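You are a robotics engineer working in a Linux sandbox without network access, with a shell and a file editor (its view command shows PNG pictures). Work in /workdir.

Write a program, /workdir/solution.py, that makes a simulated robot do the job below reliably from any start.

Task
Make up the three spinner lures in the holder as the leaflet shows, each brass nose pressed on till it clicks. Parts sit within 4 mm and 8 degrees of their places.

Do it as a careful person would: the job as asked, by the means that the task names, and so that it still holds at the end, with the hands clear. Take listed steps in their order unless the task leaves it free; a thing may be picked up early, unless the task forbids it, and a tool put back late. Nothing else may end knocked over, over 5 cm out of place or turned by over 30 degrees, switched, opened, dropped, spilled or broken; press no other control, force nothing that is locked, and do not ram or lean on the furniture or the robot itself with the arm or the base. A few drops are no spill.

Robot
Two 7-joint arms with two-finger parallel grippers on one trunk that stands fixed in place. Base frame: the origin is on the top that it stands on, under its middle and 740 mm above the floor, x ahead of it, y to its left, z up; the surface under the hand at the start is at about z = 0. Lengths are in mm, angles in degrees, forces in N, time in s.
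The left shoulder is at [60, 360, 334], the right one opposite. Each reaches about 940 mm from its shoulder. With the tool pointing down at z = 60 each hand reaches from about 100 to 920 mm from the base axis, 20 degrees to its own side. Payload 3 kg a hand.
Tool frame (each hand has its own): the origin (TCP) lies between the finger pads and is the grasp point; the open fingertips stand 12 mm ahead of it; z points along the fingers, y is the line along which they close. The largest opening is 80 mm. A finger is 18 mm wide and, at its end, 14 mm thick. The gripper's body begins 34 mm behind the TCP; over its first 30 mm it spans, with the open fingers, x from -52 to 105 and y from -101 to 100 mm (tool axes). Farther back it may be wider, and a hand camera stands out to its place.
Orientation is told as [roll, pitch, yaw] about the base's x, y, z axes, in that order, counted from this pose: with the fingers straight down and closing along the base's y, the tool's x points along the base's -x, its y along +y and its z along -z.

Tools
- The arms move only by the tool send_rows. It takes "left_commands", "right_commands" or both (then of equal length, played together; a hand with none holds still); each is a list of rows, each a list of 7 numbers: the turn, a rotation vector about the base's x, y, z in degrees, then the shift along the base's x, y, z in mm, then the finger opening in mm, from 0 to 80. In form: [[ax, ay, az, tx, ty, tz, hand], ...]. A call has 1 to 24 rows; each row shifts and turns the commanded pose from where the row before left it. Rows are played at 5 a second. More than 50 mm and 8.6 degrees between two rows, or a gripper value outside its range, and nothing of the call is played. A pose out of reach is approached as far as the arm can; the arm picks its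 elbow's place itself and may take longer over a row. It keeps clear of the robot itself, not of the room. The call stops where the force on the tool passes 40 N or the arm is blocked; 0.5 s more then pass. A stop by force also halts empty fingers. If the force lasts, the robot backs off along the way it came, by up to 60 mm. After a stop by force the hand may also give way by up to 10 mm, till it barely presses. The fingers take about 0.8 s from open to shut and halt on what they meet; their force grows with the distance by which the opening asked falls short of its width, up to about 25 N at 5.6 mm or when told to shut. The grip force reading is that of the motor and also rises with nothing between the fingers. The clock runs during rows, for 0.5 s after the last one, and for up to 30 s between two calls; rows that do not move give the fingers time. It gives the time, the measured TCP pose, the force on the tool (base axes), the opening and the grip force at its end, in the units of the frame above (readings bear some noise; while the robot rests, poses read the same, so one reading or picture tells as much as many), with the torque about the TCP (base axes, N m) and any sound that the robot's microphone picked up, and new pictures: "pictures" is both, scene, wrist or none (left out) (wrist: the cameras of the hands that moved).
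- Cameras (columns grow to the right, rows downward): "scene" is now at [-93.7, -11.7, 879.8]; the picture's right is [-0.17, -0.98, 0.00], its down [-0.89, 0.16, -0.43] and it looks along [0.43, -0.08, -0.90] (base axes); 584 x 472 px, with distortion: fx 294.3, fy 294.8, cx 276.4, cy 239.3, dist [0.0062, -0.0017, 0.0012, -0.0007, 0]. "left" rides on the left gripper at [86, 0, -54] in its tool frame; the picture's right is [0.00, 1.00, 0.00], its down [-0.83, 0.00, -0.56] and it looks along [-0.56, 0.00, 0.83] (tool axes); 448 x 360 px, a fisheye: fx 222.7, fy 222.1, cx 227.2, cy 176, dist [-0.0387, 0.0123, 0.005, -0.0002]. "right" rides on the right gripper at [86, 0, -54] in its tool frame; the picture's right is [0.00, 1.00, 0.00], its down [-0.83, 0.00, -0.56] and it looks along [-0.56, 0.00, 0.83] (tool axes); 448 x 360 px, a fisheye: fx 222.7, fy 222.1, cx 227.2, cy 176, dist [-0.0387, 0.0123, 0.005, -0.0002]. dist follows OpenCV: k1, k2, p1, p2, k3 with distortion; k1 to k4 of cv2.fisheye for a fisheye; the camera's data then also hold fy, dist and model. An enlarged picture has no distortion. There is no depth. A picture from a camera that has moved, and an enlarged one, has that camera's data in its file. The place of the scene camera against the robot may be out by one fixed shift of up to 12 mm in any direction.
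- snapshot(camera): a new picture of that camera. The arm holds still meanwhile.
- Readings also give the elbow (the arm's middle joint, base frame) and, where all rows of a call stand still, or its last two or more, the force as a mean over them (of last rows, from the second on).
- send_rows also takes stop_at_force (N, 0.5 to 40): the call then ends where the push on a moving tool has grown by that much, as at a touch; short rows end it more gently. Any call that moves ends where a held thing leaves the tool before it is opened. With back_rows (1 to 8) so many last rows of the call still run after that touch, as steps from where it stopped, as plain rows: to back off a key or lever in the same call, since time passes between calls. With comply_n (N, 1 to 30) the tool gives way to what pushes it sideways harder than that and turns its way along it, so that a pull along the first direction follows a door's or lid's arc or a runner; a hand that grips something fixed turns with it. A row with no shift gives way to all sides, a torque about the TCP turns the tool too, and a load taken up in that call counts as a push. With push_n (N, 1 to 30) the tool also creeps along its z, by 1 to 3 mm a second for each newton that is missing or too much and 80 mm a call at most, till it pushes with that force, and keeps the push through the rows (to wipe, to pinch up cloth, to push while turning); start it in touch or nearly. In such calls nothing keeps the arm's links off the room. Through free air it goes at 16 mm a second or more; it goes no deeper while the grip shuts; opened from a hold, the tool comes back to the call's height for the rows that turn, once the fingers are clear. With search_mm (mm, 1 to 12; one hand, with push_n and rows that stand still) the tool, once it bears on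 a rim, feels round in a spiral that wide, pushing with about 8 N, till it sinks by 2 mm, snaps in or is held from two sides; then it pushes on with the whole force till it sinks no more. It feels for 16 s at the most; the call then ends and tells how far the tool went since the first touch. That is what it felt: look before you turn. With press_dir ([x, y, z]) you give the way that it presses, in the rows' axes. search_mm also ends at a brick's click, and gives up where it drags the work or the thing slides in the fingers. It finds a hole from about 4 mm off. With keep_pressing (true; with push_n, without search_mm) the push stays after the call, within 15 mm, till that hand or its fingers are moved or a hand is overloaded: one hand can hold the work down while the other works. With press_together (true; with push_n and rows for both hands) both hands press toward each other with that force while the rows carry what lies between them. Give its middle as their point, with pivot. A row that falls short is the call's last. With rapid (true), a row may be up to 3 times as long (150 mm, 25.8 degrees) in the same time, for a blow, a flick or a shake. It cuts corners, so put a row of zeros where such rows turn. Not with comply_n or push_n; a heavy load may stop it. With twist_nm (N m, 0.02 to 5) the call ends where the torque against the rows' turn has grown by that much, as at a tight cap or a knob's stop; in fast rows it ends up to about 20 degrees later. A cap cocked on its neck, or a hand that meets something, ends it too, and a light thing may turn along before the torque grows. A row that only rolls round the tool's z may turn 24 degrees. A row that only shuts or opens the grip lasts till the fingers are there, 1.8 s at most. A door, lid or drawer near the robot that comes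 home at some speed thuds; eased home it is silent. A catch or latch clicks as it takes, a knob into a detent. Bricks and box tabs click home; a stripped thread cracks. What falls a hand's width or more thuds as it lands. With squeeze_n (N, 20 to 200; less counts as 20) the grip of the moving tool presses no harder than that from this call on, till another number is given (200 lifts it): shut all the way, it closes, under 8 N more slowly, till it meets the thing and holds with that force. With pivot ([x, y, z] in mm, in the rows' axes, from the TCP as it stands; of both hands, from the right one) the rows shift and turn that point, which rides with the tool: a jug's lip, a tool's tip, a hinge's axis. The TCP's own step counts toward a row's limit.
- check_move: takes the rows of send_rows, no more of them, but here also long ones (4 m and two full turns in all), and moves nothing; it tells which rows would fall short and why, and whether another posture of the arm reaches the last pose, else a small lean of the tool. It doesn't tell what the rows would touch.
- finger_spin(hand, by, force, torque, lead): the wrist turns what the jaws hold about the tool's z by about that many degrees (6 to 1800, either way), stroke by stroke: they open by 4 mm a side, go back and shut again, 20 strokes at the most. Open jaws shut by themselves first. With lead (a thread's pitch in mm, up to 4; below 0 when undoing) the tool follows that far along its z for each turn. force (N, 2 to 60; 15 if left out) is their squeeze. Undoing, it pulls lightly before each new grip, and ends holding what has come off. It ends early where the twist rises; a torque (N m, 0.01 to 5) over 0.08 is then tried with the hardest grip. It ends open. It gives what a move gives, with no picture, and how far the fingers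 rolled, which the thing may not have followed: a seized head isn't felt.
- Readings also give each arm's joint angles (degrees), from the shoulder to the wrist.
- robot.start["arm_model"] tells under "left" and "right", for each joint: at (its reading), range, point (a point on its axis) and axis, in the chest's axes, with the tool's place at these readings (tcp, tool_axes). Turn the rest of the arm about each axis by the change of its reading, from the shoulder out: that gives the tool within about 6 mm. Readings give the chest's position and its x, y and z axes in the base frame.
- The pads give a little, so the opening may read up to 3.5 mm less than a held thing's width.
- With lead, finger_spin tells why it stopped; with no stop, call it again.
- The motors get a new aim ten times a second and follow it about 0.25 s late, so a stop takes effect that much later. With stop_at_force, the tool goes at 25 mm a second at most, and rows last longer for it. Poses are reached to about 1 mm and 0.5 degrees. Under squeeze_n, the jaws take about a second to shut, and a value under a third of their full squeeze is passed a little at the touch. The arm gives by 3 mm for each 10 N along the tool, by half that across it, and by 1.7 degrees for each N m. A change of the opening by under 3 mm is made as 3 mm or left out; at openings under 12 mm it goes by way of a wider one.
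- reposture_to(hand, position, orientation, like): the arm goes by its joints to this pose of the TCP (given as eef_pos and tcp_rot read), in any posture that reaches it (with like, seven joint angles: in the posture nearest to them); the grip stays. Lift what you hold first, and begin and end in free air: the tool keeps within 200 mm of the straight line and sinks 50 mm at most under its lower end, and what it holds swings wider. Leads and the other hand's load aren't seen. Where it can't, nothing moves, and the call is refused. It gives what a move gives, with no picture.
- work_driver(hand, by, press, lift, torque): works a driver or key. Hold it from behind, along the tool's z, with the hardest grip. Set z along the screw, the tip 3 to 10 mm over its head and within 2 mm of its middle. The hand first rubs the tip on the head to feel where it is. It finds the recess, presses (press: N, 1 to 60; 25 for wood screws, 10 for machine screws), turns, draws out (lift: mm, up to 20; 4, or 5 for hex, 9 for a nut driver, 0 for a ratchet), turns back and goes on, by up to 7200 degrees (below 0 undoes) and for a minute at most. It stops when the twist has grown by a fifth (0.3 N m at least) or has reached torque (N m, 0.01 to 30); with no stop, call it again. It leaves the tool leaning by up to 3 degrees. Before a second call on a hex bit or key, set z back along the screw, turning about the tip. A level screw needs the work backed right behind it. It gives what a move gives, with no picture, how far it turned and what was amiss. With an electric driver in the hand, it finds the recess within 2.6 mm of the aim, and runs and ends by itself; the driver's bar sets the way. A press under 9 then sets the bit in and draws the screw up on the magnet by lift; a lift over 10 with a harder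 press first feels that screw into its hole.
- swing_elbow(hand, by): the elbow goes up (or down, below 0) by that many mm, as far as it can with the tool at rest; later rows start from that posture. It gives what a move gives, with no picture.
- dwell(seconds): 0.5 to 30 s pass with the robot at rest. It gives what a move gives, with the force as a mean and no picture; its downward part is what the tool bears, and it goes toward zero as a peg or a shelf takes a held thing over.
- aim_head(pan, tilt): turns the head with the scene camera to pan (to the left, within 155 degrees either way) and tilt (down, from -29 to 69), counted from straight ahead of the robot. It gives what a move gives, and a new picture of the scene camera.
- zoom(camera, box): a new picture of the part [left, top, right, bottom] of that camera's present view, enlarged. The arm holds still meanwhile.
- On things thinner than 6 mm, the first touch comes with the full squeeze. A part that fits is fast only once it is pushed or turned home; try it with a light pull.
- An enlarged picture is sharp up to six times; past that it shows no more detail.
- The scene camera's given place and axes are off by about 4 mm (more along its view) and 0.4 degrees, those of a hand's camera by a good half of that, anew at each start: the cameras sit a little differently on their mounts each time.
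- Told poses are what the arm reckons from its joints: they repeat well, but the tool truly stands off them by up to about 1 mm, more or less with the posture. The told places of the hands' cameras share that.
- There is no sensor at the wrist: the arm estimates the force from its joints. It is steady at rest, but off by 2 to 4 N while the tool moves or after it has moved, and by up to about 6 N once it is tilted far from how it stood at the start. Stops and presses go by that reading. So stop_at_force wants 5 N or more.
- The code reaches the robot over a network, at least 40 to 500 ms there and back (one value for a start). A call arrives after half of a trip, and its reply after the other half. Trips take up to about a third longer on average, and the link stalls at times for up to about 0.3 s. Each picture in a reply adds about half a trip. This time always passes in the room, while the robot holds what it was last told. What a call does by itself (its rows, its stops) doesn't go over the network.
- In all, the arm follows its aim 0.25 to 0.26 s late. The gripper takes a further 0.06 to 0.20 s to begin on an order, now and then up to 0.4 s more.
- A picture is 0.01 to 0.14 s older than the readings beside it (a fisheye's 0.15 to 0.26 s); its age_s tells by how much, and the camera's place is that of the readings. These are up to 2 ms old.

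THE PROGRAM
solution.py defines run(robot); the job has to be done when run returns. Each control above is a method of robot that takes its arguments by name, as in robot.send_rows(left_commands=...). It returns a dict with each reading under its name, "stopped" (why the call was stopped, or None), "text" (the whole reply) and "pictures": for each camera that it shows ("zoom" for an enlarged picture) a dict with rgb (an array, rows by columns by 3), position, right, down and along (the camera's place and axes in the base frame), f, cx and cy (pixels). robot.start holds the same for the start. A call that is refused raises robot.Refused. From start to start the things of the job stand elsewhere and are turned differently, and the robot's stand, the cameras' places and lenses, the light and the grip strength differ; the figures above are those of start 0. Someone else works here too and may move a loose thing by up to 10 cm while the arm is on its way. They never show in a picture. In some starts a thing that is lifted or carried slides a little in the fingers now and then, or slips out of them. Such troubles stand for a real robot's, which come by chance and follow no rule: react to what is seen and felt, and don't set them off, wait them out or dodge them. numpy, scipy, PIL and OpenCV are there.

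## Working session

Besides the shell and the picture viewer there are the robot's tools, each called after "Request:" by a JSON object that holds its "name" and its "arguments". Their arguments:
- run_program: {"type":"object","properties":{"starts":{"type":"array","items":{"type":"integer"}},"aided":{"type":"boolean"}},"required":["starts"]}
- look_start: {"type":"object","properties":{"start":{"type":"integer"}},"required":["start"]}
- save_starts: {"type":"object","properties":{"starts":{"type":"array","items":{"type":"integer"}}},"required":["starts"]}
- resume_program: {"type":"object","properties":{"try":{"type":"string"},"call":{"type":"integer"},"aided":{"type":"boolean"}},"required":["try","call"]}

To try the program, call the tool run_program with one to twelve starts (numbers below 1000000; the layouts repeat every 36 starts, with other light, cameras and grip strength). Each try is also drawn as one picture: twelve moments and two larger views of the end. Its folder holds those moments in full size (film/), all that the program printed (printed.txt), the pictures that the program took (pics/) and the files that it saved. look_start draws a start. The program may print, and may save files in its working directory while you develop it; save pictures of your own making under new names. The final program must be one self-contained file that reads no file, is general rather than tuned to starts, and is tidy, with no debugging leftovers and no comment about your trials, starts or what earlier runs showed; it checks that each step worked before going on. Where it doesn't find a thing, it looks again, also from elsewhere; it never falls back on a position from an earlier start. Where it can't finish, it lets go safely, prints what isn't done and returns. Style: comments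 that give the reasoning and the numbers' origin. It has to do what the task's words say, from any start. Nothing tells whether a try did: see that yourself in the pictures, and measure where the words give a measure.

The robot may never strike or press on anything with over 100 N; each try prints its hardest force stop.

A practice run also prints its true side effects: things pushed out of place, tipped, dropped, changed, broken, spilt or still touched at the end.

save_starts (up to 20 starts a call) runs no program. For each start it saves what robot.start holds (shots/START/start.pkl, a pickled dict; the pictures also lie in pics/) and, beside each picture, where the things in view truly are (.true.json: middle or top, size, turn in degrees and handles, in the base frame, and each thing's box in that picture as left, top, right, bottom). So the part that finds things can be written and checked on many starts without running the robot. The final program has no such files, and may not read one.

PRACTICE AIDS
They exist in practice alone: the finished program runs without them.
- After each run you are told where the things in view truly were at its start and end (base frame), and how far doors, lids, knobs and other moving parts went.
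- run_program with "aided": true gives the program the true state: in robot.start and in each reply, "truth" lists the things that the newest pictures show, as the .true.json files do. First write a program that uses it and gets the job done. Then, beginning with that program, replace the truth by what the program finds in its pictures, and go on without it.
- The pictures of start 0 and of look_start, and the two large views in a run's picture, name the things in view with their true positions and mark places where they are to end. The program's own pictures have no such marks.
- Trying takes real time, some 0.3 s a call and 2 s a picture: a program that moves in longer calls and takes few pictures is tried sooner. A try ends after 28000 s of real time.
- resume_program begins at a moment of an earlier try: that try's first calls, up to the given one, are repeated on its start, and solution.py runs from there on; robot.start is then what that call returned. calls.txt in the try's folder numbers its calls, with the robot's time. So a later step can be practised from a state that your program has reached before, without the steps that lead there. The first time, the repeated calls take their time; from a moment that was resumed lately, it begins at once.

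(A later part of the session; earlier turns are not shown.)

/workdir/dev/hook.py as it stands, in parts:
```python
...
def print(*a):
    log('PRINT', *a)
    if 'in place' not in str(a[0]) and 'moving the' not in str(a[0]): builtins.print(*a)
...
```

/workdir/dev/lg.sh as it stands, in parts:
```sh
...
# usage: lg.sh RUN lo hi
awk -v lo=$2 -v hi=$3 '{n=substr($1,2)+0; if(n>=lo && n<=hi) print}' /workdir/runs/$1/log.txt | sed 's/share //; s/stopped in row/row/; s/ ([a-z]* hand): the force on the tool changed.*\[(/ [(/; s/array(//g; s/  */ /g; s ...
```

```bash
cd /workdir; cat /tmp/sim_a.txt | cut -c1-400; grep -n "travel:" runs/044_start360/log.txt | head -12 | cut -c1-220; grep -n -B25 -m1 "travel:" runs/044_start360/log.txt | cut -c1-220
```

```text
0 0 OK  calls 818 pics 162 picks 23 cpu 104 MB 209 | moving the gold propeller to where there is more room; moving the silver propeller to where there is more room; moving the white small bead to where there is more room; dear small bead [-15  83] 84 r3.0; moving the pink big bead to where there is more room; dear nose [ 12 193] 76 r14.0
1 0 OK  calls 776 pics 154 picks 22 cpu 89 MB 209 | moving the gold propeller to where there is more room; dear propeller [72 77] 166 r1.5; dear nose [286 562] 72 r13.8
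2 0 OK  calls 803 pics 156 picks 23 cpu 99 MB 228 | moving the silver propeller to where there is more room; dear small bead [-51 324] 79 r6.7; dear nose [306 371] 68 r15.0
3 0 OK  calls 773 pics 154 picks 21 cpu 97 MB 228 | moving the brass nose to where there is more room x2; dear nose [126 391] 70 r6.0; dear propeller [264 429] 62 r5.6
4 0 OK  calls 785 pics 156 picks 22 cpu 135 MB 228 | moving the gold propeller to where there is more room; dear propeller [143 260] 122 r5.7; moving the brass nose to where there is more room
5 0 OK  calls 795 pics 156 picks 23 cpu 137 MB 228 | moving the gold propeller to where there is more room
6 0 OK  calls 757 pics 154 picks 20 cpu 109 MB 228 | moving the orange big bead to where there is more room; moving the brass nose to where there is more room x2; dear propeller [154 317] 67 r5.9
7 0 OK  calls 825 pics 160 picks 23 cpu 124 MB 231 | moving the gold propeller to where there is more room; moving the pink big bead to where there is more room; dear big bead [ 53 392] 106 r2.1; moving the yellow small bead to where there is more room; dear nose [-52 670] 86 r1.7
8 0 OK  calls 806 pics 158 picks 22 cpu 122 MB 231 | moving the gold propeller to where there is more room x2; moving the brass nose to where there is more room; dear nose [131 398] 138 r6.6; dear small bead [-68 270] 77 r5.2; dear nose [ 75 254] 64 r4.1
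9 0 OK  calls 818 pics 158 picks 24 cpu 153 MB 231 | moving the yellow small bead to where there is more room; dear small bead [150 445] 91 r4.0; dear nose [273 163] 88 r5.1
10 0 OK  calls 760 pics 152 picks 21 cpu 98 MB 231 | moving the brass nose to where there is more room
11 0 OK  calls 763 pics 152 picks 20 cpu 105 MB 231 | moving the black small bead to where there is more room; moving the silver propeller to where there is more room; dear nose [275 177] 73 r3.9
12 0 OK  calls 722 pics 148 picks 19 cpu 85 MB 231 | moving the brass nose to where there is more room; dear propeller [-68 677] 73 r15.0
13 0 OK  calls 715 pics 146 picks 19 cpu 115 MB 283 | dear propeller [164 106] 70 r2.3; dear propeller [266 277] 85 r15.0; dear propeller [181  29] 90 r1.8; dear nose [169 145] 91 r6.6
14 0 OK  calls 804 pics 156 picks 23 cpu 111 MB 283 | moving the white small bead to where there is more room; dear small bead [ 56 407] 74 r4.2; dear propeller [-67 676] 72 r15.0; dear propeller [  0 210] 79 r8.7; dear nose [135 456] 118 r5.7
15 0 OK  calls 830 pics 162 picks 24 cpu 117 MB 283 | moving the yellow small bead to where there is more room; moving the brass nose to where there is more room; moving the orange big bead to where there is more room; dear nose [167 157] 72 r2.7
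16 0 OK  calls 727 pics 146 picks 18 cpu 79 MB 283 | moving the brass nose to where there is more room; dear big bead [227 118] 65 r2.7
17 0 OK  calls 837 pics 162 picks 22 cpu 99 MB 283 | moving the brass nose to where there is more room x2; moving the yellow small bead to where there is more room; moving the orange big bead to where there is more room; moving the gold propeller to where there is more room; dear big bead [123 338] 81 r3.3; dear small bead [ 68 300] 76 r4.0
65:[263 475s]    travel: no clear way for the right arm [ -16.   47.   94.  168.  109.  -19. -186.] [-60. -10.   0. 125.   0.  65.   0.]
69:[264 480s]    travel: no clear way for the right arm [ -21.   55.  102.  166.  118.  -29. -193.] [-60. -10.   0. 125.   0.  65.   0.]
73:[265 486s]    travel: no clear way for the right arm [ -26.   54.  109.  162.  134.  -33. -205.] [-60. -10.   0. 125.   0.  65.   0.]
77:[265 486s]    travel: no clear way for the right arm [ -26.   54.  109.  162.  134.  -33. -205.] [-60. -10.   0. 125.   0.  65.   0.]
81:[265 486s]    travel: no clear way for the right arm [ -26.   54.  109.  162.  134.  -33. -205.] [-60. -10.   0. 125.   0.  65.   0.]
85:[265 486s]    travel: no clear way for the right arm [ -26.   54.  109.  162.  134.  -33. -205.] [-60. -10.   0. 125.   0.  65.   0.]
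89:[265 486s]    travel: no clear way for the right arm [ -26.   54.  109.  162.  134.  -33. -205.] [-60. -10.   0. 125.   0.  65.   0.]
93:[265 486s]    travel: no clear way for the right arm [ -26.   54.  109.  162.  134.  -33. -205.] [-60. -10.   0. 125.   0.  65.   0.]
97:[265 486s]    travel: no clear way for the right arm [ -26.   54.  109.  162.  134.  -33. -205.] [-60. -10.   0. 125.   0.  65.   0.]
101:[265 486s]    travel: no clear way for the right arm [ -26.   54.  109.  162.  134.  -33. -205.] [-60. -10.   0. 125.   0.  65.   0.]
105:[265 486s]    travel: no clear way for the right arm [ -26.   54.  109.  162.  134.  -33. -205.] [-60. -10.   0. 125.   0.  65.   0.]
109:[265 486s]    travel: no clear way for the right arm [ -26.   54.  109.  162.  134.  -33. -205.] [-60. -10.   0. 125.   0.  65.   0.]
40-[191 337s]   gap 10.6 held [ 0.37  0.01 15.02]
41-[198 349s]   let go at [177.   -8.7  27.3] F [-0.2 -1.   0.5] gap 10.6 tilt 12 part [180.05 -10.43  12.69] tilt 0
42-[212 370s]  inspect left nw [120. 135.] silver propeller share 0.79 at [180.61 -11.78  12.  ] tilt 0.0 yaw 150 | ('silver propeller', array([0.61, 0.22, 0.  ]), 0) 3s
43-[212 370s]  shift? small bead [ 477.2  -221.67    5.5 ] later 10 Grip 2s
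44-[212 370s]  shift? small bead [ 48.32 -68.55   5.5 ]  85 Grip 4s
45-[212 370s] PRINT moving the yellow small bead to where there is more room
46-[218 386s]  inspect left nw [-14.  83.] yellow small bead share 0.85 at [ 47.94 -69.03   0.  ] tilt 0.0 yaw 1 | ('small yellow bead', array([ 0.94, -0.03, -0.5 ]), 0) 1s
47-[218 386s]  shift? small bead [ 47.94 -69.03   5.5 ]  79 Grip 2s
48-[218 386s]  pick small bead 16.8 left cost 79 room 3.4 yaw -240 tilt -30 at [ 49.69 -72.06  20.19] q [  87.   24.   -0.  130.   16.   55. -166.]
49-[224 399s] PRINT the fingers missed the small bead
50-[225 400s]  shift? big bead [103.37 -69.84   7.  ]  24 Grip 3s
51-[225 400s] PRINT moving the orange big bead to where there is more room
52-[232 415s]  inspect left nw [ 24. 122.] orange big bead share 0.95 at [103.35 -69.84   0.  ] tilt 0.0 yaw 1 | ('big orange bead', array([0.35, 0.16, 0.  ]), 0) 1s
53-[232 415s]  shift? big bead [103.35 -69.84   7.  ]  24 Grip 1s
54-[232 415s]  pick big bead 27.6 left cost 24 room 8.2 yaw -75 tilt 36 at [103.35 -69.84  16.5 ] q [ 83.  29.  -0. 123.   5.  65.   4.]
55-[240 430s]   gap 14.3 held [-8.88 -0.04 13.45]
56-[243 438s]   let go at [276.8 105.9  17. ] F [0.  0.8 2.2] gap 14.3 tilt 36 part [276.18 106.16   0.9 ] tilt 1
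57-[250 446s]  inspect left nw [270. 120.] orange big bead share 0.98 at [276.7  106.26   0.  ] tilt 0.0 yaw 1 | ('big orange bead', array([0.7 , 0.26, 0.  ]), 0) 1s
58-[250 446s]  shift? small bead [ 47.94 -69.03   5.5 ]  93 Grip 3s
59-[250 446s] PRINT moving the yellow small bead to where there is more room
60-[262 469s]  inspect right nw [-15.  83.] yellow small bead share 0.84 at [ 38.4  -52.94   0.  ] tilt 0.0 yaw -1 | ('small yellow bead', array([ 0.4 ,  1.06, -0.5 ]), 0) 1s
61-[262 469s]  shift? small bead [ 38.4  -52.94   5.5 ]  inf NoneType 1s
62-[262 469s] PRINT no room to take the small bead
63-[263 475s]  shift? small bead [ 38.4  -52.94   5.5 ]  128 Grip 2s
64-[263 475s] PRINT moving the yellow small bead to where there is more room
65:[263 475s]    travel: no clear way for the right arm [ -16.   47.   94.  168.  109.  -19. -186.] [-60. -10.   0. 125.   0.  65.   0.]
```

```bash
cd /workdir; for s in 409 362 369 342 343 361 363; do echo == $s; grep "travel:" runs/044_start$s/log.txt | sed 's/^\[[0-9]* [0-9]*s\]//' | sort | uniq -c | sort -rn | head -12 | cut -c1-200; tail -1 runs/044_start$s/log.txt; done
```

```text
== 409
      6     travel: no clear way for the left arm [  64.   26.    5.  118.    5.   80. -173.] [ 126.    4.   -0.  164. -130.   25.  -16.]
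      3     travel: no clear way for the left arm [  64.   26.    5.  118.    5.   80. -173.] [ 108.   -1.   -1.  169. -146.   13.  -17.]
      2     travel: no clear way for the left arm [119.   4.  30. 151. -47.  62. -24.] [ 111.    6.   -1.  162. -148.   19. -193.]
      2     travel: no clear way for the left arm [  65.   26.    5.  118.    5.   80. -173.] [ 108.   -1.   -1.  169. -146.   13.  -17.]
      2     travel: no clear way for the left arm [  65.   26.    4.  118.    5.   80. -173.] [ 126.    4.   -0.  164. -130.   25.  -16.]
      2     travel: no clear way for the left arm [  65.   26.    4.  118.    5.   80. -173.] [ 108.   -1.   -1.  169. -146.   13.  -17.]
      1     travel: the left arm refuses the way [67. 44.  2. 77. 34. 58. 80.] [71. 64.  0. 61. 29. 54. 84.]
      1     travel: the left arm refuses the way [ 66.  54.   2.  70.  34.  57. -11.] [ 71.  64.  -0.  61.  30.  54. -96.]
      1     travel: no clear way for the right arm [-61. -10.   1. 125.   0.  65.  -0.] [ 88.   8.   0. 131.   9.  54.  23.]
      1     travel: no clear way for the right arm [-60. -10.   0. 125.   0.  65.  -0.] [ 79.  20.   0. 140.  -0.  20.  49.]
      1     travel: no clear way for the right arm [-58. -10.  -2. 125.  -0.  65.   0.] [  88.   11.   -0.  138.   19.   41. -138.]
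      1     travel: no clear way for the left arm [137.   4.  12. 151. -46.  61. -25.] [ 111.    6.   -1.  162. -148.   19. -193.]
[1701 4310s] cpu 1506 MB 414
== 362
      2     travel: the right arm refuses the way [  74.   21.   -1.  111.   16.   50. -103.] [  77.   39.   -0.  105.   21.   37. -105.]
      1     travel: the right arm stopped (right hand): the arm was blocked; the commanded pose is now the measured one [ 74.  31.   1. 111.  14.  38. -68.] [ 78.  38.  -1. 109.  23.  28. -77.]
      1     travel: the right arm refuses the way [ 76.  20.  -1. 112.   0.  48. -60.] [ 78.  39.   0. 106.  -0.  35. -57.]
      1     travel: the right arm refuses the way [ 76.  20.  -0. 112.   0.  48. -60.] [ 78.  39.   0. 106.  -0.  35. -57.]
      1     travel: the right arm refuses the way [ 76.  20.  -0. 112.   0.  48. -60.] [ 77.  39.   1. 106.  -1.  35. -87.]
      1     travel: the right arm refuses the way [ 73.  25.   2. 120.  22.  26. -64.] [ 77.  39.   0. 106.  -0.  35. -72.]
[1012 1839s] cpu 315 MB 319
== 369
[910 1574s] cpu 263 MB 320
== 342
[804 1308s] cpu 211 MB 325
== 343
[1018 1978s] cpu 336 MB 320
== 361
[901 1531s] cpu 313 MB 393
== 363
[844 1329s] cpu 206 MB 320
```

```bash
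cd /workdir; grep -v "loaded aim\|upright\|up share" runs/044_start409/log.txt | sed -n 1,110p | cut -c1-230
```

```text
[40 67s] calibrated right 6 [ 1.61 -0.85  6.01 -0.12 -0.07  0.06] [ 275.57 -148.55    0.  ] 2s
[59 105s] calibrated left 6 [ 1.43  1.29 -2.6  -0.24  0.2   0.1 ] [ 274.94 -147.82    0.  ] 2s
[59 105s] head [-0.73 -2.56  0.12  0.1  -0.03  0.01] 1 rack [346.02 -68.81   0.  ] boards [array([125.76,  61.61,   0.  ]), array([ 478.03, -279.65,    0.  ])]
[59 105s] lures [(np.int64(0), array([ 232.78, -105.13,   24.  ])), (np.int64(1), array([ 274.94, -147.82,   24.  ])), (np.int64(2), array([ 317.1 , -190.52,   24.  ]))]
[65 117s]  inspect left nw [200. 242.] green body share 0.78 at [312.18 -29.75   4.  ] tilt 0.0 yaw -0 | ('green lure body', array([-0.82,  1.25,  0.  ]), 0) 1s
[70 124s]  inspect left nw [196. 293.] blue body share 0.84 at [345.82 -69.6    4.  ] tilt 0.0 yaw -0 | ('blue lure body', array([-1.18,  0.4 ,  0.  ]), 0) 1s
[75 132s]  inspect left nw [192. 345.] yellow body share 0.86 at [ 379.51 -109.45    4.  ] tilt 0.0 yaw 0 | ('yellow lure body', array([-0.49,  0.55,  0.  ]), 0) 1s
[77 139s]    travel: no clear way for the right arm [-60. -10.   0. 125.   0.  65.  -0.] [ 79.  20.   0. 140.  -0.  20.  49.]
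[85 152s]  inspect left nw [188.  28.] gold propeller share 0.81 at [147.67 108.23  12.  ] tilt 0.0 yaw 9 | ('gold propeller', array([-0.33,  0.23,  0.  ]), 0) 6s
[90 162s]  inspect left nw [167. 106.] gold propeller share 0.83 at [190.6   41.85  12.  ] tilt 0.0 yaw 57 | ('gold propeller', array([-0.4 ,  0.85,  0.  ]), 0) 4s
[96 175s]  inspect left nw [173. 143.] brass nose share 0.81 at [211.13  20.38  18.33] tilt 90.0 yaw -102 | ('brass nose', array([-0.76,  0.48, -0.67]), 90) 4s
[101 186s]  inspect left nw [ 11. 149.] orange big bead share 0.99 at [114.07 -98.38   0.  ] tilt 0.0 yaw -1 | ('big orange bead', array([-0.93,  0.62,  0.  ]), 0) 3s
[107 198s]  inspect left nw [239. 155.] pink big bead share 0.97 at [278.77  56.32   0.  ] tilt 0.0 yaw 0 | ('big pink bead', array([-0.23,  0.32,  0.  ]), 0) 3s
[113 210s]  inspect left nw [270. 281.] silver propeller share 0.75 at [383.78  -6.35   0.  ] tilt 0.0 yaw -28 | ('silver propeller', array([-1.22,  0.65,  0.  ]), 0) 4s
[119 222s]  inspect left nw [ 18. 389.] red big bead share 0.92 at [ 288.14 -262.48    0.  ] tilt 0.0 yaw -0 | ('big red bead', array([-0.86, -0.48,  0.  ]), 0) 4s
[124 232s]  inspect left nw [239. 528.] brass nose share 0.83 at [ 542.63 -195.13    6.33] tilt 90.0 yaw 176 | ('brass nose', array([-1.31,  0.48, -0.67]), 90) 4s
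[134 253s]  inspect right nw [122. 666.] brass nose share 0.85 at [ 563.93 -376.4     6.34] tilt 90.0 yaw -39 | ('brass nose', array([ 0.56,  1.1 , -0.66]), 90) 4s
[142 269s]  inspect left nw [262.  68.] None 1s
[150 282s]  inspect left nw [198. 443.] None 5s
[157 297s]  inspect left nw [184. -14.] None 4s
[164 311s]  inspect left nw [155. 443.] None 5s
[171 326s]  inspect left nw [172.  62.] None 5s
[178 342s]  inspect left nw [113. 442.] None 4s
[178 342s] head [-3.31 -1.68  6.35  0.15  0.09 -0.17] 10 rack [345.33 -69.63   0.  ] boards [array([125.98,  59.37,  -0.  ]), array([ 477.03, -279.04,   -0.  ])]
[178 342s] SWEEP 0
[178 342s] SURVEY
[199 382s]  inspect left nw [268. 151.] black small bead share 0.77 at [303.31  84.27   0.  ] tilt 0.0 yaw -1 | ('small black bead', array([-0.69,  0.27, -0.5 ]), 0) 4s
[199 382s] HIDING ['small bead']
[199 382s] SWEEP 3
[202 392s]    travel: no clear way for the left arm [  68.  -11.    0.  154.   31.   51. -134.] [ 113.    4.    0.  166. -148.   21. -190.]
[208 406s]  inspect left nw [ 13. -88.] yellow small bead share 0.93 at [-54.24  71.74   0.  ] tilt 0.0 yaw 0 | ('small yellow bead', array([-0.24,  1.74, -0.5 ]), 0) 6s
[214 421s]  inspect left nw [202.  76.] None 5s
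[220 434s]  inspect left nw [144. 128.] None 5s
[229 455s]  inspect left nw [ 68. 134.] None 5s
[231 463s]    travel: no clear way for the right arm [-58. -10.  -2. 125.  -0.  65.   0.] [  88.   11.   -0.  138.   19.   41. -138.]
[238 474s]  inspect left nw [ 84. -43.] None 7s
[247 491s]  inspect left nw [56. 34.] None 4s
[247 491s] SWEEP 4
[259 518s]  inspect right nw [150. 467.] None 6s
[269 541s]  inspect left nw [ 68. 131.] None 6s
[280 567s]  inspect right nw [146. 454.] None 6s
[287 583s]  inspect right nw [ 84. 121.] None 5s
[299 612s]  inspect left nw [ 93. 463.] None 6s
[311 639s]  inspect right nw [ 59. 124.] None 5s
[317 652s]  inspect right nw [ 60. 112.] None 5s
[332 686s]  inspect left nw [119. 308.] None 5s
[340 706s]  inspect left nw [104. 138.] None 5s
[346 719s]  inspect left nw [122. 353.] None 6s
[352 735s]  inspect left nw [ 90. 239.] None 2s
[359 751s]  inspect left nw [ 90. 279.] None 2s
[365 761s]  inspect left nw [ 90. 319.] None 1s
[371 773s]  inspect left nw [ 90. 359.] None 2s
[378 786s]  inspect left nw [200. 234.] None 2s
[389 807s]  inspect right nw [197. 273.] None 2s
[395 819s]  inspect right nw [193. 313.] None 1s
[401 829s]  inspect right nw [190. 353.] None 2s
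[401 829s] SWEEP 15
[411 852s]  inspect left nw [195.   8.] None 7s
[419 873s]  inspect left nw [182.  80.] None 7s
[424 888s]  inspect left nw [168.  86.] None 5s
[430 901s]  inspect left nw [188. -29.] None 4s
[436 914s]  inspect left nw [122. -52.] None 5s
[442 928s]  inspect left nw [147. 142.] None 5s
[444 938s]    travel: no clear way for the right arm [-61. -10.   1. 125.   0.  65.  -0.] [ 88.   8.   0. 131.   9.  54.  23.]
[450 948s]  inspect left nw [ 80. -34.] None 8s
[460 972s]  inspect right nw [ 93. 136.] None 7s
[469 996s]  inspect right nw [105. -37.] None 7s
[480 1021s]  inspect right nw [-97. 467.] white small bead share 1.00 at [ 261.91 -399.89    0.  ] tilt 0.0 yaw 0 | ('small white bead', array([-0.09,  0.11, -0.5 ]), 0) 5s
[480 1021s]  shift? nose [221.29  18.13  18.33] later 127 Grip 5s
[480 1021s]  shift? nose [221.29  18.13  18.33]  112 Grip 5s
[480 1021s]  shift? big bead [114.07 -98.38   7.  ] later 18 Grip 4s
[480 1021s]  shift? big bead [ 288.14 -262.48    7.  ] later 20 Grip 4s
[480 1021s]  shift? small bead [-54.24  71.74   5.5 ]  204 Grip 3s
[480 1021s] PRINT moving the yellow small bead to where there is more room
[482 1050s]    travel: no clear way for the left arm [ 31. -42.   1. 135.   1.  87.  -0.] [ 113.    5.    0.  166. -148.   22.  -10.]
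[482 1050s]    travel: no clear way for the left arm [ 31. -42.   1. 135.   1.  87.  -0.] [ 113.    5.    0.  166. -148.   22. -190.]
[493 1076s]  inspect left nw [ 12. -89.] yellow small bead share 0.99 at [-53.69  70.44   0.  ] tilt 0.0 yaw 0 | ('small yellow bead', array([ 0.31,  0.44, -0.5 ]), 0) 9s
[493 1076s]  shift? small bead [-53.69  70.44   5.5 ]  286 Grip 2s
[493 1076s]  pick small bead 16.8 left cost 134 room 5.4 yaw -90 tilt -30 at [-53.69  73.94  20.19] q [ 111.    6.   -1.  162. -148.   19. -193.]
[493 1076s]    travel: no clear way for the left arm [136.   4.  14. 151. -46.  61. -25.] [ 111.    6.   -1.  162. -148.   19. -193.]
[493 1076s] PRINT no arm finds a way there
[494 1085s]  shift? small bead [-53.69  70.44   5.5 ]  366 Grip 3s
[494 1085s] PRINT sweeping the yellow small bead out into the open
[506 1138s]  inspect left nw [191. 346.] yellow body share 0.84 at [ 379.09 -109.26    4.  ] tilt 0.0 yaw -0 | ('yellow lure body', array([-0.91,  0.74,  0.  ]), 0) 5s
[506 1138s]  pick body 14.1 left cost 20 room 15.0 yaw -240 tilt -45 at [ 379.09 -109.26   72.  ] q [  57.   49.    0.   77.   -2.   99. -183.]
[513 1153s]   in hand yellow body share 0.83 at [ 378.85 -109.47   42.9 ] tilt 0.1 yaw -0 | ('yellow lure body', array([-1.05,  1.54, -0.1 ]), 0) moved [0.09 0.38 0.18] gap 1.6 fitted
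[513 1153s]   gap 1.6 held [48.39  0.47 48.19]
[513 1153s]  shove yellow small bead share 0.99 at [-53.69  70.44   0.  ] tilt 0.0 yaw 0 | ('big orange bead', array([-168.69,  169.44,   -1.5 ]), 0) by [-24.   0.   0.] stroke [[-36.4, 124.9, 31.6], [-64.4, 124.9, 31.6]] paddle l
[513 1153s]    travel: no clear way for the left arm [  53.   49.    5.   77.   -5.   99. -181.] [ 108.   -1.   -1.  169. -146.   13.  -17.]
[513 1153s] PRINT no arm finds a way there
[518 1169s]   let go at [ 159.2 -180.2   69.1] F [ 0.4  0.3 -0.3] gap 1.6 tilt -45 part [ 159.22 -180.5     0.8 ] tilt 0
[520 1173s]  shift? small bead [-53.69  70.44   5.5 ]  366 Grip 3s
[520 1173s] PRINT sweeping the yellow small bead out into the open
[525 1209s]  inspect left nw [195. 294.] blue body share 0.85 at [345.73 -69.6    4.  ] tilt 0.0 yaw 0 | ('blue lure body', array([-1.27,  0.4 ,  0.  ]), 0) 1s
[525 1209s]  pick body 14.1 left cost 20 room 15.0 yaw -240 tilt -45 at [345.73 -69.6   72.  ] q [  57.   39.    0.   94.   -2.   91. -182.]
[534 1227s]   in hand blue body share 0.86 at [345.16 -69.66  43.98] tilt 0.2 yaw -0 | ('blue lure body', array([-1.7 ,  1.4 , -0.02]), 0) moved [0.17 0.33 0.28] gap 1.6 fitted
[534 1227s]   gap 1.6 held [48.23  0.34 48.39]
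[534 1227s]  shove yellow small bead share 0.99 at [-53.69  70.44   0.  ] tilt 0.0 yaw 0 | ('big orange bead', array([-168.69,  169.44,   -1.5 ]), 0) by [-24.   0.   0.] stroke [[-36.4, 124.9, 31.6], [-64.4, 124.9, 31.6]] paddle l
[534 1227s]    travel: no clear way for the left arm [  54.   39.    4.   94.   -4.   91. -181.] [ 108.   -1.   -1.  169. -146.   13.  -17.]
[534 1227s] PRINT no arm finds a way there
[538 1242s]   let go at [191.  -41.8  68.9] F [ 0.2  1.9 -0.7] gap 1.6 tilt -45 part [190.83 -42.1    0.58] tilt 0
[540 1246s]  shift? small bead [-53.69  70.44   5.5 ]  366 Grip 3s
[540 1246s] PRINT sweeping the yellow small bead out into the open
[545 1282s]  inspect left nw [200. 242.] green body share 0.77 at [311.87 -29.75   4.  ] tilt 0.0 yaw -0 | ('green lure body', array([-1.13,  1.25,  0.  ]), 0) 2s
[545 1282s]  pick body 14.1 left cost 20 room 15.0 yaw -240 tilt -45 at [311.87 -29.75  72.  ] q [  58.   32.    0.  108.   -2.   85. -181.]
[554 1300s]   in hand green body share 0.87 at [311.16 -28.76  43.62] tilt 0.1 yaw -1 | ('green lure body', array([-0.87,  1.18, -0.38]), 0) moved [-0.08  0.2   0.05] gap 1.6 fitted
[554 1300s]   gap 1.6 held [47.95  0.12 48.75]
[554 1300s]  shove yellow small bead share 0.99 at [-53.69  70.44   0.  ] tilt 0.0 yaw 0 | ('big orange bead', array([-168.69,  169.44,   -1.5 ]), 0) by [-24.   0.   0.] stroke [[-36.4, 119.7, 27.5], [-64.4, 119.7, 27.5]] paddle l
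[554 1300s]    travel: no clear way for the left arm [  54.   32.    4.  108.   -3.   85. -180.] [ 110.   -1.   -0.  170. -149.   18.  -12.]
[554 1300s] PRINT no arm finds a way there
```

```bash
cd /workdir; sed -n 252,270p runs/044_start360/calls.txt | cut -c1-260; grep -n -B8 -A8 -m1 "stopped (right hand): the arm was blocked" runs/044_start362/log.txt | cut -c1-230
```

```text
252 453.1 s reposture_to
253 454.6 s reposture_to
254 456.5 s reposture_to
255 458.9 s reposture_to
256 460.7 s reposture_to
257 463.4 s reposture_to
258 466.0 s reposture_to
259 467.2 s send_rows
260 467.4 s zoom
261 468.9 s send_rows
262 469.0 s zoom
263 475.1 s send_rows
264 479.9 s send_rows
265 485.7 s send_rows
191-[625 1096s]    travel: the right arm refuses the way [  74.   21.   -1.  111.   16.   50. -103.] [  77.   39.   -0.  105.   21.   37. -105.]
192-[625 1096s] PRINT no arm finds a way there
193-[625 1096s]  shift? small bead [195.76 265.69   5.5 ]  65 Grip 3s
194-[625 1096s]  choose True (18.8, 'right cost 112 room 3.7 yaw -225 tilt -12 at [192.93 268.52  15.11] q [ 79.  38.  -1. 109.  23.  28. -77.]') 4s
195-[631 1110s]  inspect right nw [-49. 326.] white small bead share 1.00 at [195.81 265.56   0.  ] tilt 0.0 yaw 0 | ('small white bead', array([ 0.81, -0.44, -0.5 ]), 0) 1s
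196-[631 1110s]  shift? small bead [195.81 265.56   5.5 ]  65 Grip 1s
197-[631 1110s]  choose True (18.8, 'right cost 113 room 3.6 yaw -225 tilt -12 at [192.98 268.39  15.11] q [ 78.  38.  -1. 109.  23.  28. -77.]') 2s
198-[631 1110s]  pick small bead 18.8 right cost 113 room 3.6 yaw -225 tilt -12 at [192.98 268.39  15.11] q [ 78.  38.  -1. 109.  23.  28. -77.]
199:[635 1123s]    stopped: stopped (right hand): the arm was blocked; the commanded pose is now the measured one [('right', [208.6, 250.0, 106.5], [1.4, -1.7, 0.9])]
200-[635 1123s]    travel: the right arm stopped (right hand): the arm was blocked; the commanded pose is now the measured one [ 74.  31.   1. 111.  14.  38. -68.] [ 78.  38.  -1. 109.  23.  28. -77.]
201-[635 1123s] PRINT no arm finds a way there
202-[636 1124s]    stopped: stopped in row 3 (right hand): the arm was blocked (arm near the other arm); the commanded [('right', [208.2, 249.1, 117.9], [1.1, -1.0, 0.9])]
203-[636 1124s]  shift? small bead [195.81 265.56   5.5 ]  65 Grip 3s
204-[636 1124s]  choose True (18.8, 'right cost 100 room 3.9 yaw -195 tilt -0 at [199.67 264.53  13.5 ] q [ 77.  39.   1. 106.  -1.  35. -87.]') 4s
205-[643 1139s]  inspect right nw [-49. 326.] white small bead share 0.99 at [195.87 265.79   0.  ] tilt 0.0 yaw -0 | ('small white bead', array([ 0.87, -0.21, -0.5 ]), 0) 2s
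206-[643 1139s]  shift? small bead [195.87 265.79   5.5 ]  65 Grip 1s
207-[643 1139s]  choose True (18.8, 'right cost 100 room 3.9 yaw -195 tilt 0 at [199.73 264.75  13.5 ] q [ 77.  39.   1. 106.  -1.  35. -87.]') 2s
```

```bash
cd /workdir; grep -v "loaded aim\|upright\|up share" runs/044_start409/log.txt | tail -75 | cut -c1-230 | head -60; grep -n "small bead \[-5\|pick small bead.*at \[-5\|nw \[ 1[0-9]. -8" runs/042_start373/log.txt | cut -c1-220
```

```text
[1568 4009s]  inspect left nw [ 12. -88.] yellow small bead share 0.99 at [-53.55  70.14   0.  ] tilt 0.0 yaw 0 | ('small yellow bead', array([ 0.45,  0.14, -0.5 ]), 0) 1s
[1568 4009s]  shift? small bead [-53.55  70.14   5.5 ]  1007 Grip 1s
[1568 4009s]  choose False (16.8, 'left cost 135 room 5.1 yaw -90 tilt -30 at [-53.55  73.64  20.19] q [ 111.    6.   -1.  162. -148.   19. -193.]') 2s
[1568 4009s]  pick small bead 16.8 left cost 135 room 5.1 yaw -90 tilt -30 at [-53.55  73.64  20.19] q [ 111.    6.   -1.  162. -148.   19. -193.]
[1568 4009s]    travel: no clear way for the left arm [115.   4.  35. 151. -47.  63. -24.] [ 111.    6.   -1.  162. -148.   19. -193.]
[1568 4009s] PRINT no arm finds a way there
[1569 4017s]  shift? small bead [-53.55  70.14   5.5 ]  1087 Grip 2s
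[1569 4017s]  choose False (16.8, 'left cost 135 room 5.1 yaw -90 tilt -30 at [-53.55  73.64  20.19] q [ 111.    6.   -1.  162. -148.   19. -193.]') 3s
[1574 4026s]  inspect left nw [ 12. -87.] yellow small bead share 0.99 at [-53.52  70.14   0.  ] tilt 0.0 yaw 0 | ('small yellow bead', array([ 0.48,  0.14, -0.5 ]), 0) 1s
[1574 4026s]  shift? small bead [-53.52  70.14   5.5 ]  1087 Grip 1s
[1574 4026s]  choose False (16.8, 'left cost 135 room 5.1 yaw -90 tilt -30 at [-53.52  73.64  20.19] q [ 111.    6.   -1.  162. -148.   19. -193.]') 2s
[1574 4026s]  pick small bead 16.8 left cost 135 room 5.1 yaw -90 tilt -30 at [-53.52  73.64  20.19] q [ 111.    6.   -1.  162. -148.   19. -193.]
[1574 4026s]    travel: no clear way for the left arm [113.   5.  37. 150. -48.  63. -23.] [ 111.    6.   -1.  162. -148.   19. -193.]
[1574 4026s] PRINT no arm finds a way there
[1575 4033s]  shift? small bead [-53.52  70.14   5.5 ]  1167 Grip 2s
[1575 4033s]  choose False (16.8, 'left cost 135 room 5.1 yaw -90 tilt -30 at [-53.52  73.64  20.19] q [ 111.    6.   -1.  162. -148.   19. -193.]') 3s
[1580 4042s]  inspect left nw [ 12. -87.] yellow small bead share 0.98 at [-54.49  70.92   4.  ] tilt 0.0 yaw 0 | ('small yellow bead', array([-0.49,  0.92,  3.5 ]), 0) 1s
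[1580 4042s]  shift? small bead [-54.49  70.92   9.5 ]  1137 Grip 1s
[1580 4042s]  choose False (18.8, 'left cost 105 room 6.5 yaw -90 tilt -30 at [-54.49  74.92  20.39] q [ 111.    5.   -1.  163. -148.   19. -193.]') 1s
[1580 4042s]  pick small bead 18.8 left cost 105 room 6.5 yaw -90 tilt -30 at [-54.49  74.92  20.39] q [ 111.    5.   -1.  163. -148.   19. -193.]
[1580 4042s]    travel: no clear way for the left arm [111.   5.  39. 150. -48.  63. -23.] [ 111.    5.   -1.  163. -148.   19. -193.]
[1580 4042s] PRINT no arm finds a way there
[1581 4049s]  shift? small bead [-54.49  70.92   9.5 ]  1217 Grip 3s
[1581 4049s]  choose False (18.8, 'left cost 105 room 6.5 yaw -90 tilt -30 at [-54.49  74.92  20.39] q [ 111.    5.   -1.  163. -148.   19. -193.]') 3s
[1587 4060s]  inspect left nw [ 12. -89.] yellow small bead share 0.99 at [-53.64  70.44   0.  ] tilt 0.0 yaw 0 | ('small yellow bead', array([ 0.36,  0.44, -0.5 ]), 0) 1s
[1587 4060s]  shift? small bead [-53.64  70.44   5.5 ]  1246 Grip 1s
[1587 4060s]  choose False (16.8, 'left cost 134 room 5.4 yaw -90 tilt -30 at [-53.64  73.94  20.19] q [ 111.    6.   -1.  162. -148.   19. -193.]') 2s
[1587 4060s]  pick small bead 16.8 left cost 134 room 5.4 yaw -90 tilt -30 at [-53.64  73.94  20.19] q [ 111.    6.   -1.  162. -148.   19. -193.]
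[1587 4060s]    travel: no clear way for the left arm [109.   4.  41. 150. -47.  63. -24.] [ 111.    6.   -1.  162. -148.   19. -193.]
[1587 4060s] PRINT no arm finds a way there
[1588 4067s]  shift? small bead [-53.64  70.44   5.5 ]  1326 Grip 2s
[1588 4067s]  choose False (16.8, 'left cost 134 room 5.4 yaw -90 tilt -30 at [-53.64  73.94  20.19] q [ 111.    6.   -1.  162. -148.   19. -193.]') 2s
[1594 4077s]  inspect left nw [ 12. -88.] yellow small bead share 1.00 at [-53.45  70.31   0.  ] tilt 0.0 yaw 0 | ('small yellow bead', array([ 0.55,  0.31, -0.5 ]), 0) 1s
[1594 4077s]  shift? small bead [-53.45  70.31   5.5 ]  1327 Grip 1s
[1594 4077s]  choose False (16.8, 'left cost 135 room 5.3 yaw -90 tilt -30 at [-53.45  73.81  20.19] q [ 111.    6.   -1.  162. -148.   19. -193.]') 1s
[1594 4077s]  pick small bead 16.8 left cost 135 room 5.3 yaw -90 tilt -30 at [-53.45  73.81  20.19] q [ 111.    6.   -1.  162. -148.   19. -193.]
[1594 4077s]    travel: no clear way for the left arm [119.   4.  30. 151. -47.  62. -24.] [ 111.    6.   -1.  162. -148.   19. -193.]
[1594 4077s] PRINT no arm finds a way there
[1595 4084s]  shift? nose [221.38  -3.97   6.35]  198 Grip 3s
[1595 4084s]  choose False (np.float64(30.849999999999998), 'left cost 98 room 2.2 yaw -59 tilt 0 at [227.55  -8.45  13.5 ] q [ 68.  14.  -2. 154.   2.  12.   5.]') 3s
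[1608 4110s]  inspect left nw [154. 159.] brass nose share 0.86 at [212.63  -8.86   6.35] tilt 90.0 yaw -59 | ('brass nose', array([-0.84,  1.02,  0.35]), 90) 3s
[1608 4110s]  shift? nose [221.56  -3.53   6.35]  201 Grip 2s
[1608 4110s]  choose False (np.float64(30.849999999999998), 'left cost 101 room 2.1 yaw -59 tilt -0 at [227.74  -7.99  13.5 ] q [ 68.  14.  -2. 154.   2.  12.   5.]') 2s
[1608 4110s]  pick nose 30.849999999999998 left cost 101 room 2.1 yaw -59 tilt -0 at [227.74  -7.99  13.5 ] q [ 68.  14.  -2. 154.   2.  12.   5.]
[1616 4131s]   gap 26.4 held [  6.39 -13.42   6.89]
[1620 4143s]   let go at [247.2  62.   13.5] F [-0.2  0.2 -0.3] gap 26.4 tilt 0 part [256.9   73.29   6.64] tilt 90
[1622 4148s]  shift? nose [254.18  63.25   6.35]  52 Grip 2s
[1622 4148s]  choose False (24.7, 'left cost 32 room 7.2 yaw 75 tilt -24 at [253.89  62.19  16.12] q [  56.   13.    5.  150.  -29.   38. -198.]') 2s
[1627 4157s]  inspect left nw [224. 135.] brass nose share 0.77 at [256.6   72.92   6.33] tilt 90.0 yaw -16 | ('brass nose', array([-1.15,  0.03,  0.33]), 90) 2s
[1627 4157s]  shift? nose [253.7   62.93   6.33]  59 Grip 1s
[1627 4157s]  choose False (24.7, 'left cost 39 room 5.1 yaw 74 tilt -24 at [253.39  61.88  16.12] q [  56.   13.    5.  150.  -30.   38. -198.]') 1s
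[1627 4157s]  pick nose 24.7 left cost 39 room 5.1 yaw 74 tilt -24 at [253.39  61.88  16.12] q [  56.   13.    5.  150.  -30.   38. -198.]
[1635 4176s]   gap 11.8 held [-6.76 -0.05 13.83]
[1639 4191s]   let go at [175.2  27.5  29.4] F [ 0.2 -0.2 -0.6] gap 11.8 tilt 45 part [171.71  23.95  14.83] tilt 21
[1641 4195s]  choose True (24.7, 'left cost 18 room 15.0 yaw 15 tilt 24 at [169.06  21.34  28.12] q [ 69.   8.  -0. 156.  55.  30.  33.]') 1s
[1646 4203s]  inspect left nw [135. 104.] brass nose share 0.89 at [172.29  24.68  12.  ] tilt 0.0 yaw 60 | ('brass nose', array([-0.71,  0.68, -0.57]), 0) 2s
[1646 4203s]  choose True (24.7, 'left cost 20 room 15.0 yaw 30 tilt 24 at [172.29  24.68  28.12] q [ 70.   7.  -0. 158.  68.  26.  35.]') 0s
[1646 4203s]  pick nose 24.7 left cost 20 room 15.0 yaw 30 tilt 24 at [172.29  24.68  28.12] q [ 70.   7.  -0. 158.  68.  26.  35.]
[1654 4221s]   gap 12.4 held [-5.91 -0.02 14.77]
[1660 4230s]   entry [ 0.75 -0.78 72.  ] left [ 69.  24.  -0. 116.  -3.  64.  -5.] tilt 24
49:[340 556s]  inspect left nw [ 12. -88.] yellow small bead share 0.90 at [-53.75  68.99   0.  ] tilt 0.0 yaw 0 | ('small yellow bead', array([ 0.25, -1.01, -0.5 ]), 0) 4s
55:[340 556s]  shift? small bead [-53.75  68.99   5.5 ]  126 Grip 3s
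57:[348 588s]  inspect left nw [ 11. -87.] yellow small bead share 0.92 at [-54.33  70.16   0.  ] tilt 0.0 yaw 1 | ('small yellow bead', array([-0.33,  0.16, -0.5 ]), 0) 2s
58:[348 588s]  shift? small bead [-54.33  70.16   5.5 ]  115 Grip 1s
59:[348 588s]  pick small bead 18.8 left cost 115 room 4.1 yaw -255 tilt 50 at [-56.24  77.32  16.11] q [ 127.    8.   -0.  169. -126.   48.   -3.]
```

View /workdir/runs/044_start360/film.png

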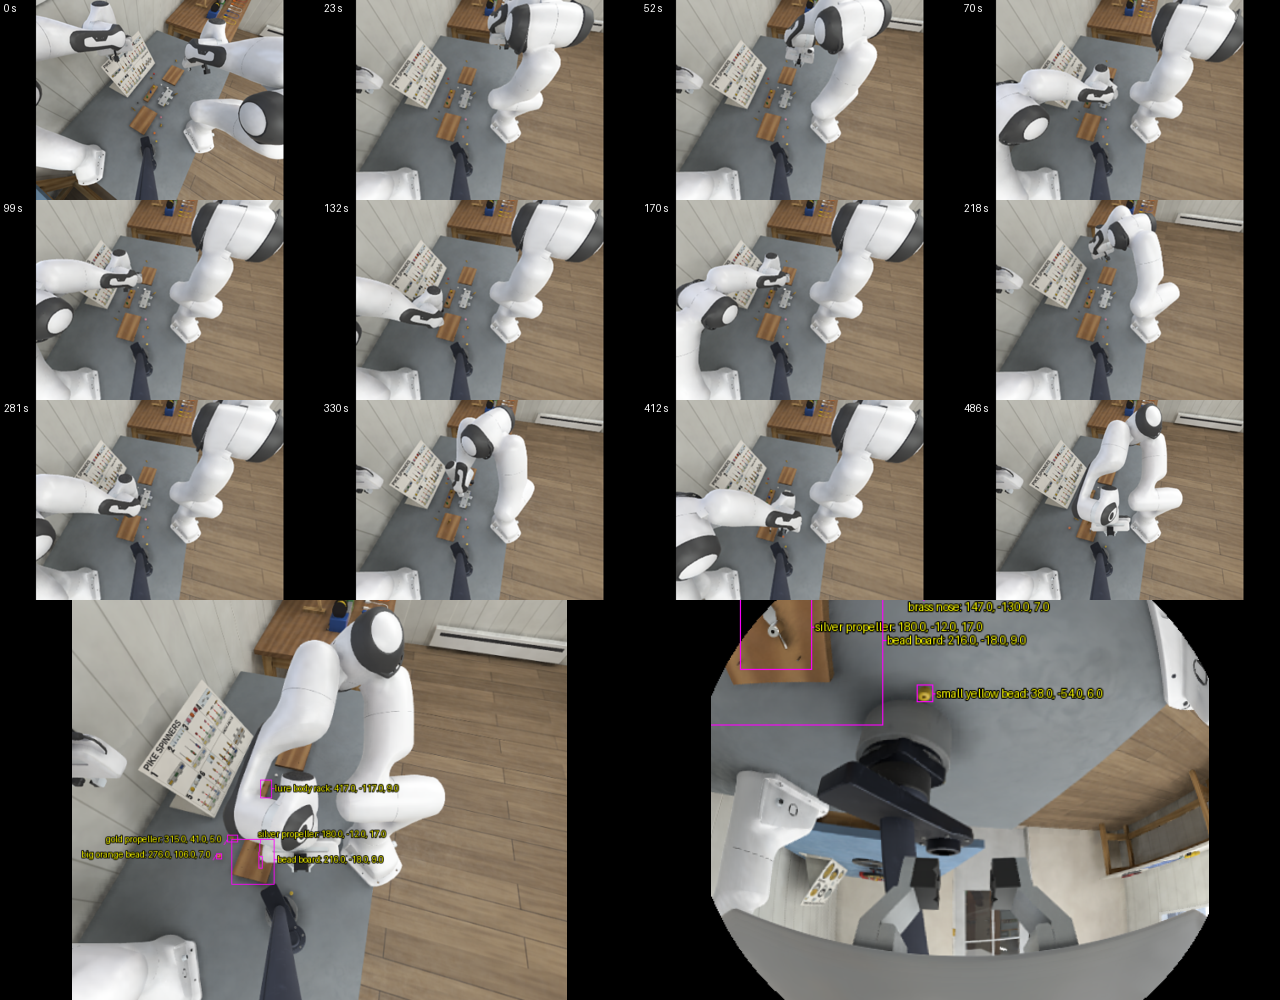

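```bash
cd /workdir; cat > solution.py <<'E'
import numpy as np
def run(robot):
    def show(r): print(np.round(r['right_joint angles']), np.round(r['right_eef_pos']), np.round(r['right_tcp_rot']), r['right_elbow'], r.get('stopped'), r['text'][:150].replace('\n',' '))
    show(robot.start)
    show(robot.swing_elbow(hand='right', by=200))
    show(robot.swing_elbow(hand='right', by=200))
E
grep -h -B1 "fingers missed" runs/03[4-9]*/log.txt runs/04*/log.txt | grep " pick" | cut -c1-150; echo; grep -h " pick " runs/03[4-9]*/log.txt runs/04*/log.txt | awk '{for(i=1;i<=NF;i++) if($i=="cost") c=$(i+1); b=int(c/20)*20; n[b]++} END{for(b in n) print b,n[b]}' | sort -n
```

```text
[208 336s]  pick body 25.8 left cost 31 room 12.9 yaw -105 tilt 36 at [ 356.68 -130.68   28.5 ] q [ 66.  42.  -0.  96. -23.  73. -26.]
[700 1101s]  pick small bead 16.8 right cost 93 room 3.8 yaw 64 tilt 36 at [ 424.08 -201.18   20.3 ] q [ 31.  22.  -0. 134. -22.  57. -15.]
[1118 1768s]  pick propeller 14.8 right cost 72 room 4.2 yaw 9 tilt -12 at [153.17 110.49  27.11] q [ 81.  19.  -3. 141. -34.  19. 101.]
[218 386s]  pick small bead 16.8 left cost 79 room 3.4 yaw -240 tilt -30 at [ 49.69 -72.06  20.19] q [  87.   24.   -0.  130.   16.   55. -166.]
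[150 241s]  pick propeller 42.66492859144649 left cost 156 room 1.8 yaw -193 tilt -24 at [109.24  -3.23  16.12] q [  78.   13.   -0.  151.   41.   34.
[572 950s]  pick small bead 16.8 right cost 87 room 4.8 yaw 64 tilt 36 at [ 424.44 -200.74   20.3 ] q [ 31.  22.  -0. 134. -22.  57. -15.]
[1222 3245s]  pick propeller 46.6 left cost 87 room 11.3 yaw -118 tilt 36 at [383.93  -6.64  20.3 ] q [ 57.  28.  -0. 124. -39.  55. -30.]

0 499
20 191
40 75
60 46
80 24
100 16
120 17
140 4
160 2
```

Request:
{"name": "resume_program", "arguments": {"try": "runs/044_start360", "call": 262, "aided": true}}

```text
start 360: the program ran to its end; ended at 471 s after 2 calls; force stops 0; side effects: none; picture: runs/045_start360/film.png
truly, at the start (base frame, mm): yellow lure body middle [454.0, -154.0, 49.0], turned -44.0 degrees; big red bead middle [602.0, -190.0, 7.0], turned 43.0 degrees; gold propeller middle [315.0, 41.0, 5.0], turned 32.0 degrees; small black bead middle [359.0, -1.0, 6.0], turned 41.0 degrees; green lure body middle [380.0, -81.0, 49.0], turned -44.0 degrees; big orange bead middle [103.0, -70.0, 7.0], turned 78.0 degrees; silver propeller middle [441.0, -252.0, 5.0], turned -116.0 degrees; small white bead middle [477.0, -222.0, 6.0], turned 151.0 degrees; blue lure body middle [417.0, -117.0, 49.0], turned -44.0 degrees; big pink bead middle [202.0, -143.0, 7.0], turned -101.0 degrees; gold propeller middle [361.0, -307.0, 5.0], turned 105.0 degrees; brass nose middle [569.0, -155.0, 7.0], turned 32.0 degrees; brass nose middle [147.0, -130.0, 7.0], turned -33.0 degrees; brass nose middle [695.0, -426.0, 7.0], turned 179.0 degrees; leaflet middle [640.0, -13.0, 133.0], turned -45.0 degrees; bead board middle [548.0, -350.0, 9.0], turned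 -45.0 degrees
truly, at the end (base frame, mm): yellow lure body middle [454.0, -154.0, 49.0], turned -44.0 degrees; big red bead middle [602.0, -190.0, 7.0], turned 43.0 degrees; gold propeller middle [315.0, 41.0, 5.0], turned 32.0 degrees; small black bead middle [359.0, -1.0, 6.0], turned 41.0 degrees; green lure body middle [380.0, -81.0, 49.0], turned -44.0 degrees; big orange bead middle [276.0, 106.0, 7.0], turned 126.0 degrees; silver propeller middle [180.0, -12.0, 17.0], turned -30.0 degrees; small white bead middle [477.0, -222.0, 6.0], turned 151.0 degrees; blue lure body middle [417.0, -117.0, 49.0], turned -44.0 degrees; gold propeller middle [243.0, -32.0, 17.0], turned -60.0 degrees; small yellow bead middle [38.0, -54.0, 6.0], turned 83.0 degrees; brass nose middle [569.0, -155.0, 7.0], turned 32.0 degrees; brass nose middle [147.0, -130.0, 7.0], turned -33.0 degrees; brass nose middle [695.0, -426.0, 7.0], turned 179.0 degrees; bead board middle [216.0, -18.0, 9.0], turned -45.0 degrees; lure body rack middle [417.0, -117.0, 9.0], turned -44.0 degrees
[  82.    2.    5.  171.  104.   28. -166.] [  58. -107.   53.] [  0. -30. 150.] [67.0, -266.9, 647.0] None 3.69 times; it has an f, cx and cy of its own
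[  82.    2.    5.  171.  104.   28. -166.] [  58. -107.   53.] [  0. -30. 150.] [67.0, -266.9, 647.0] None t: 470.0 left_eef_pos: [336.6, 186.9, 479.6] left_tcp_rot: [0.1, -0.1, -32.1] left_contact_force: [0.6, -0.3, -0.2] left_ft_torque: [0.13, -0.21, -0.0
[  82.    2.    5.  171.  104.   28. -166.] [  58. -107.   53.] [  0. -30. 150.] [67.0, -266.9, 647.0] None t: 470.9 left_eef_pos: [336.6, 186.9, 479.6] left_tcp_rot: [0.1, -0.1, -32.1] left_contact_force: [0.6, -0.3, -0.2] left_ft_torque: [0.13, -0.21, -0.0
```

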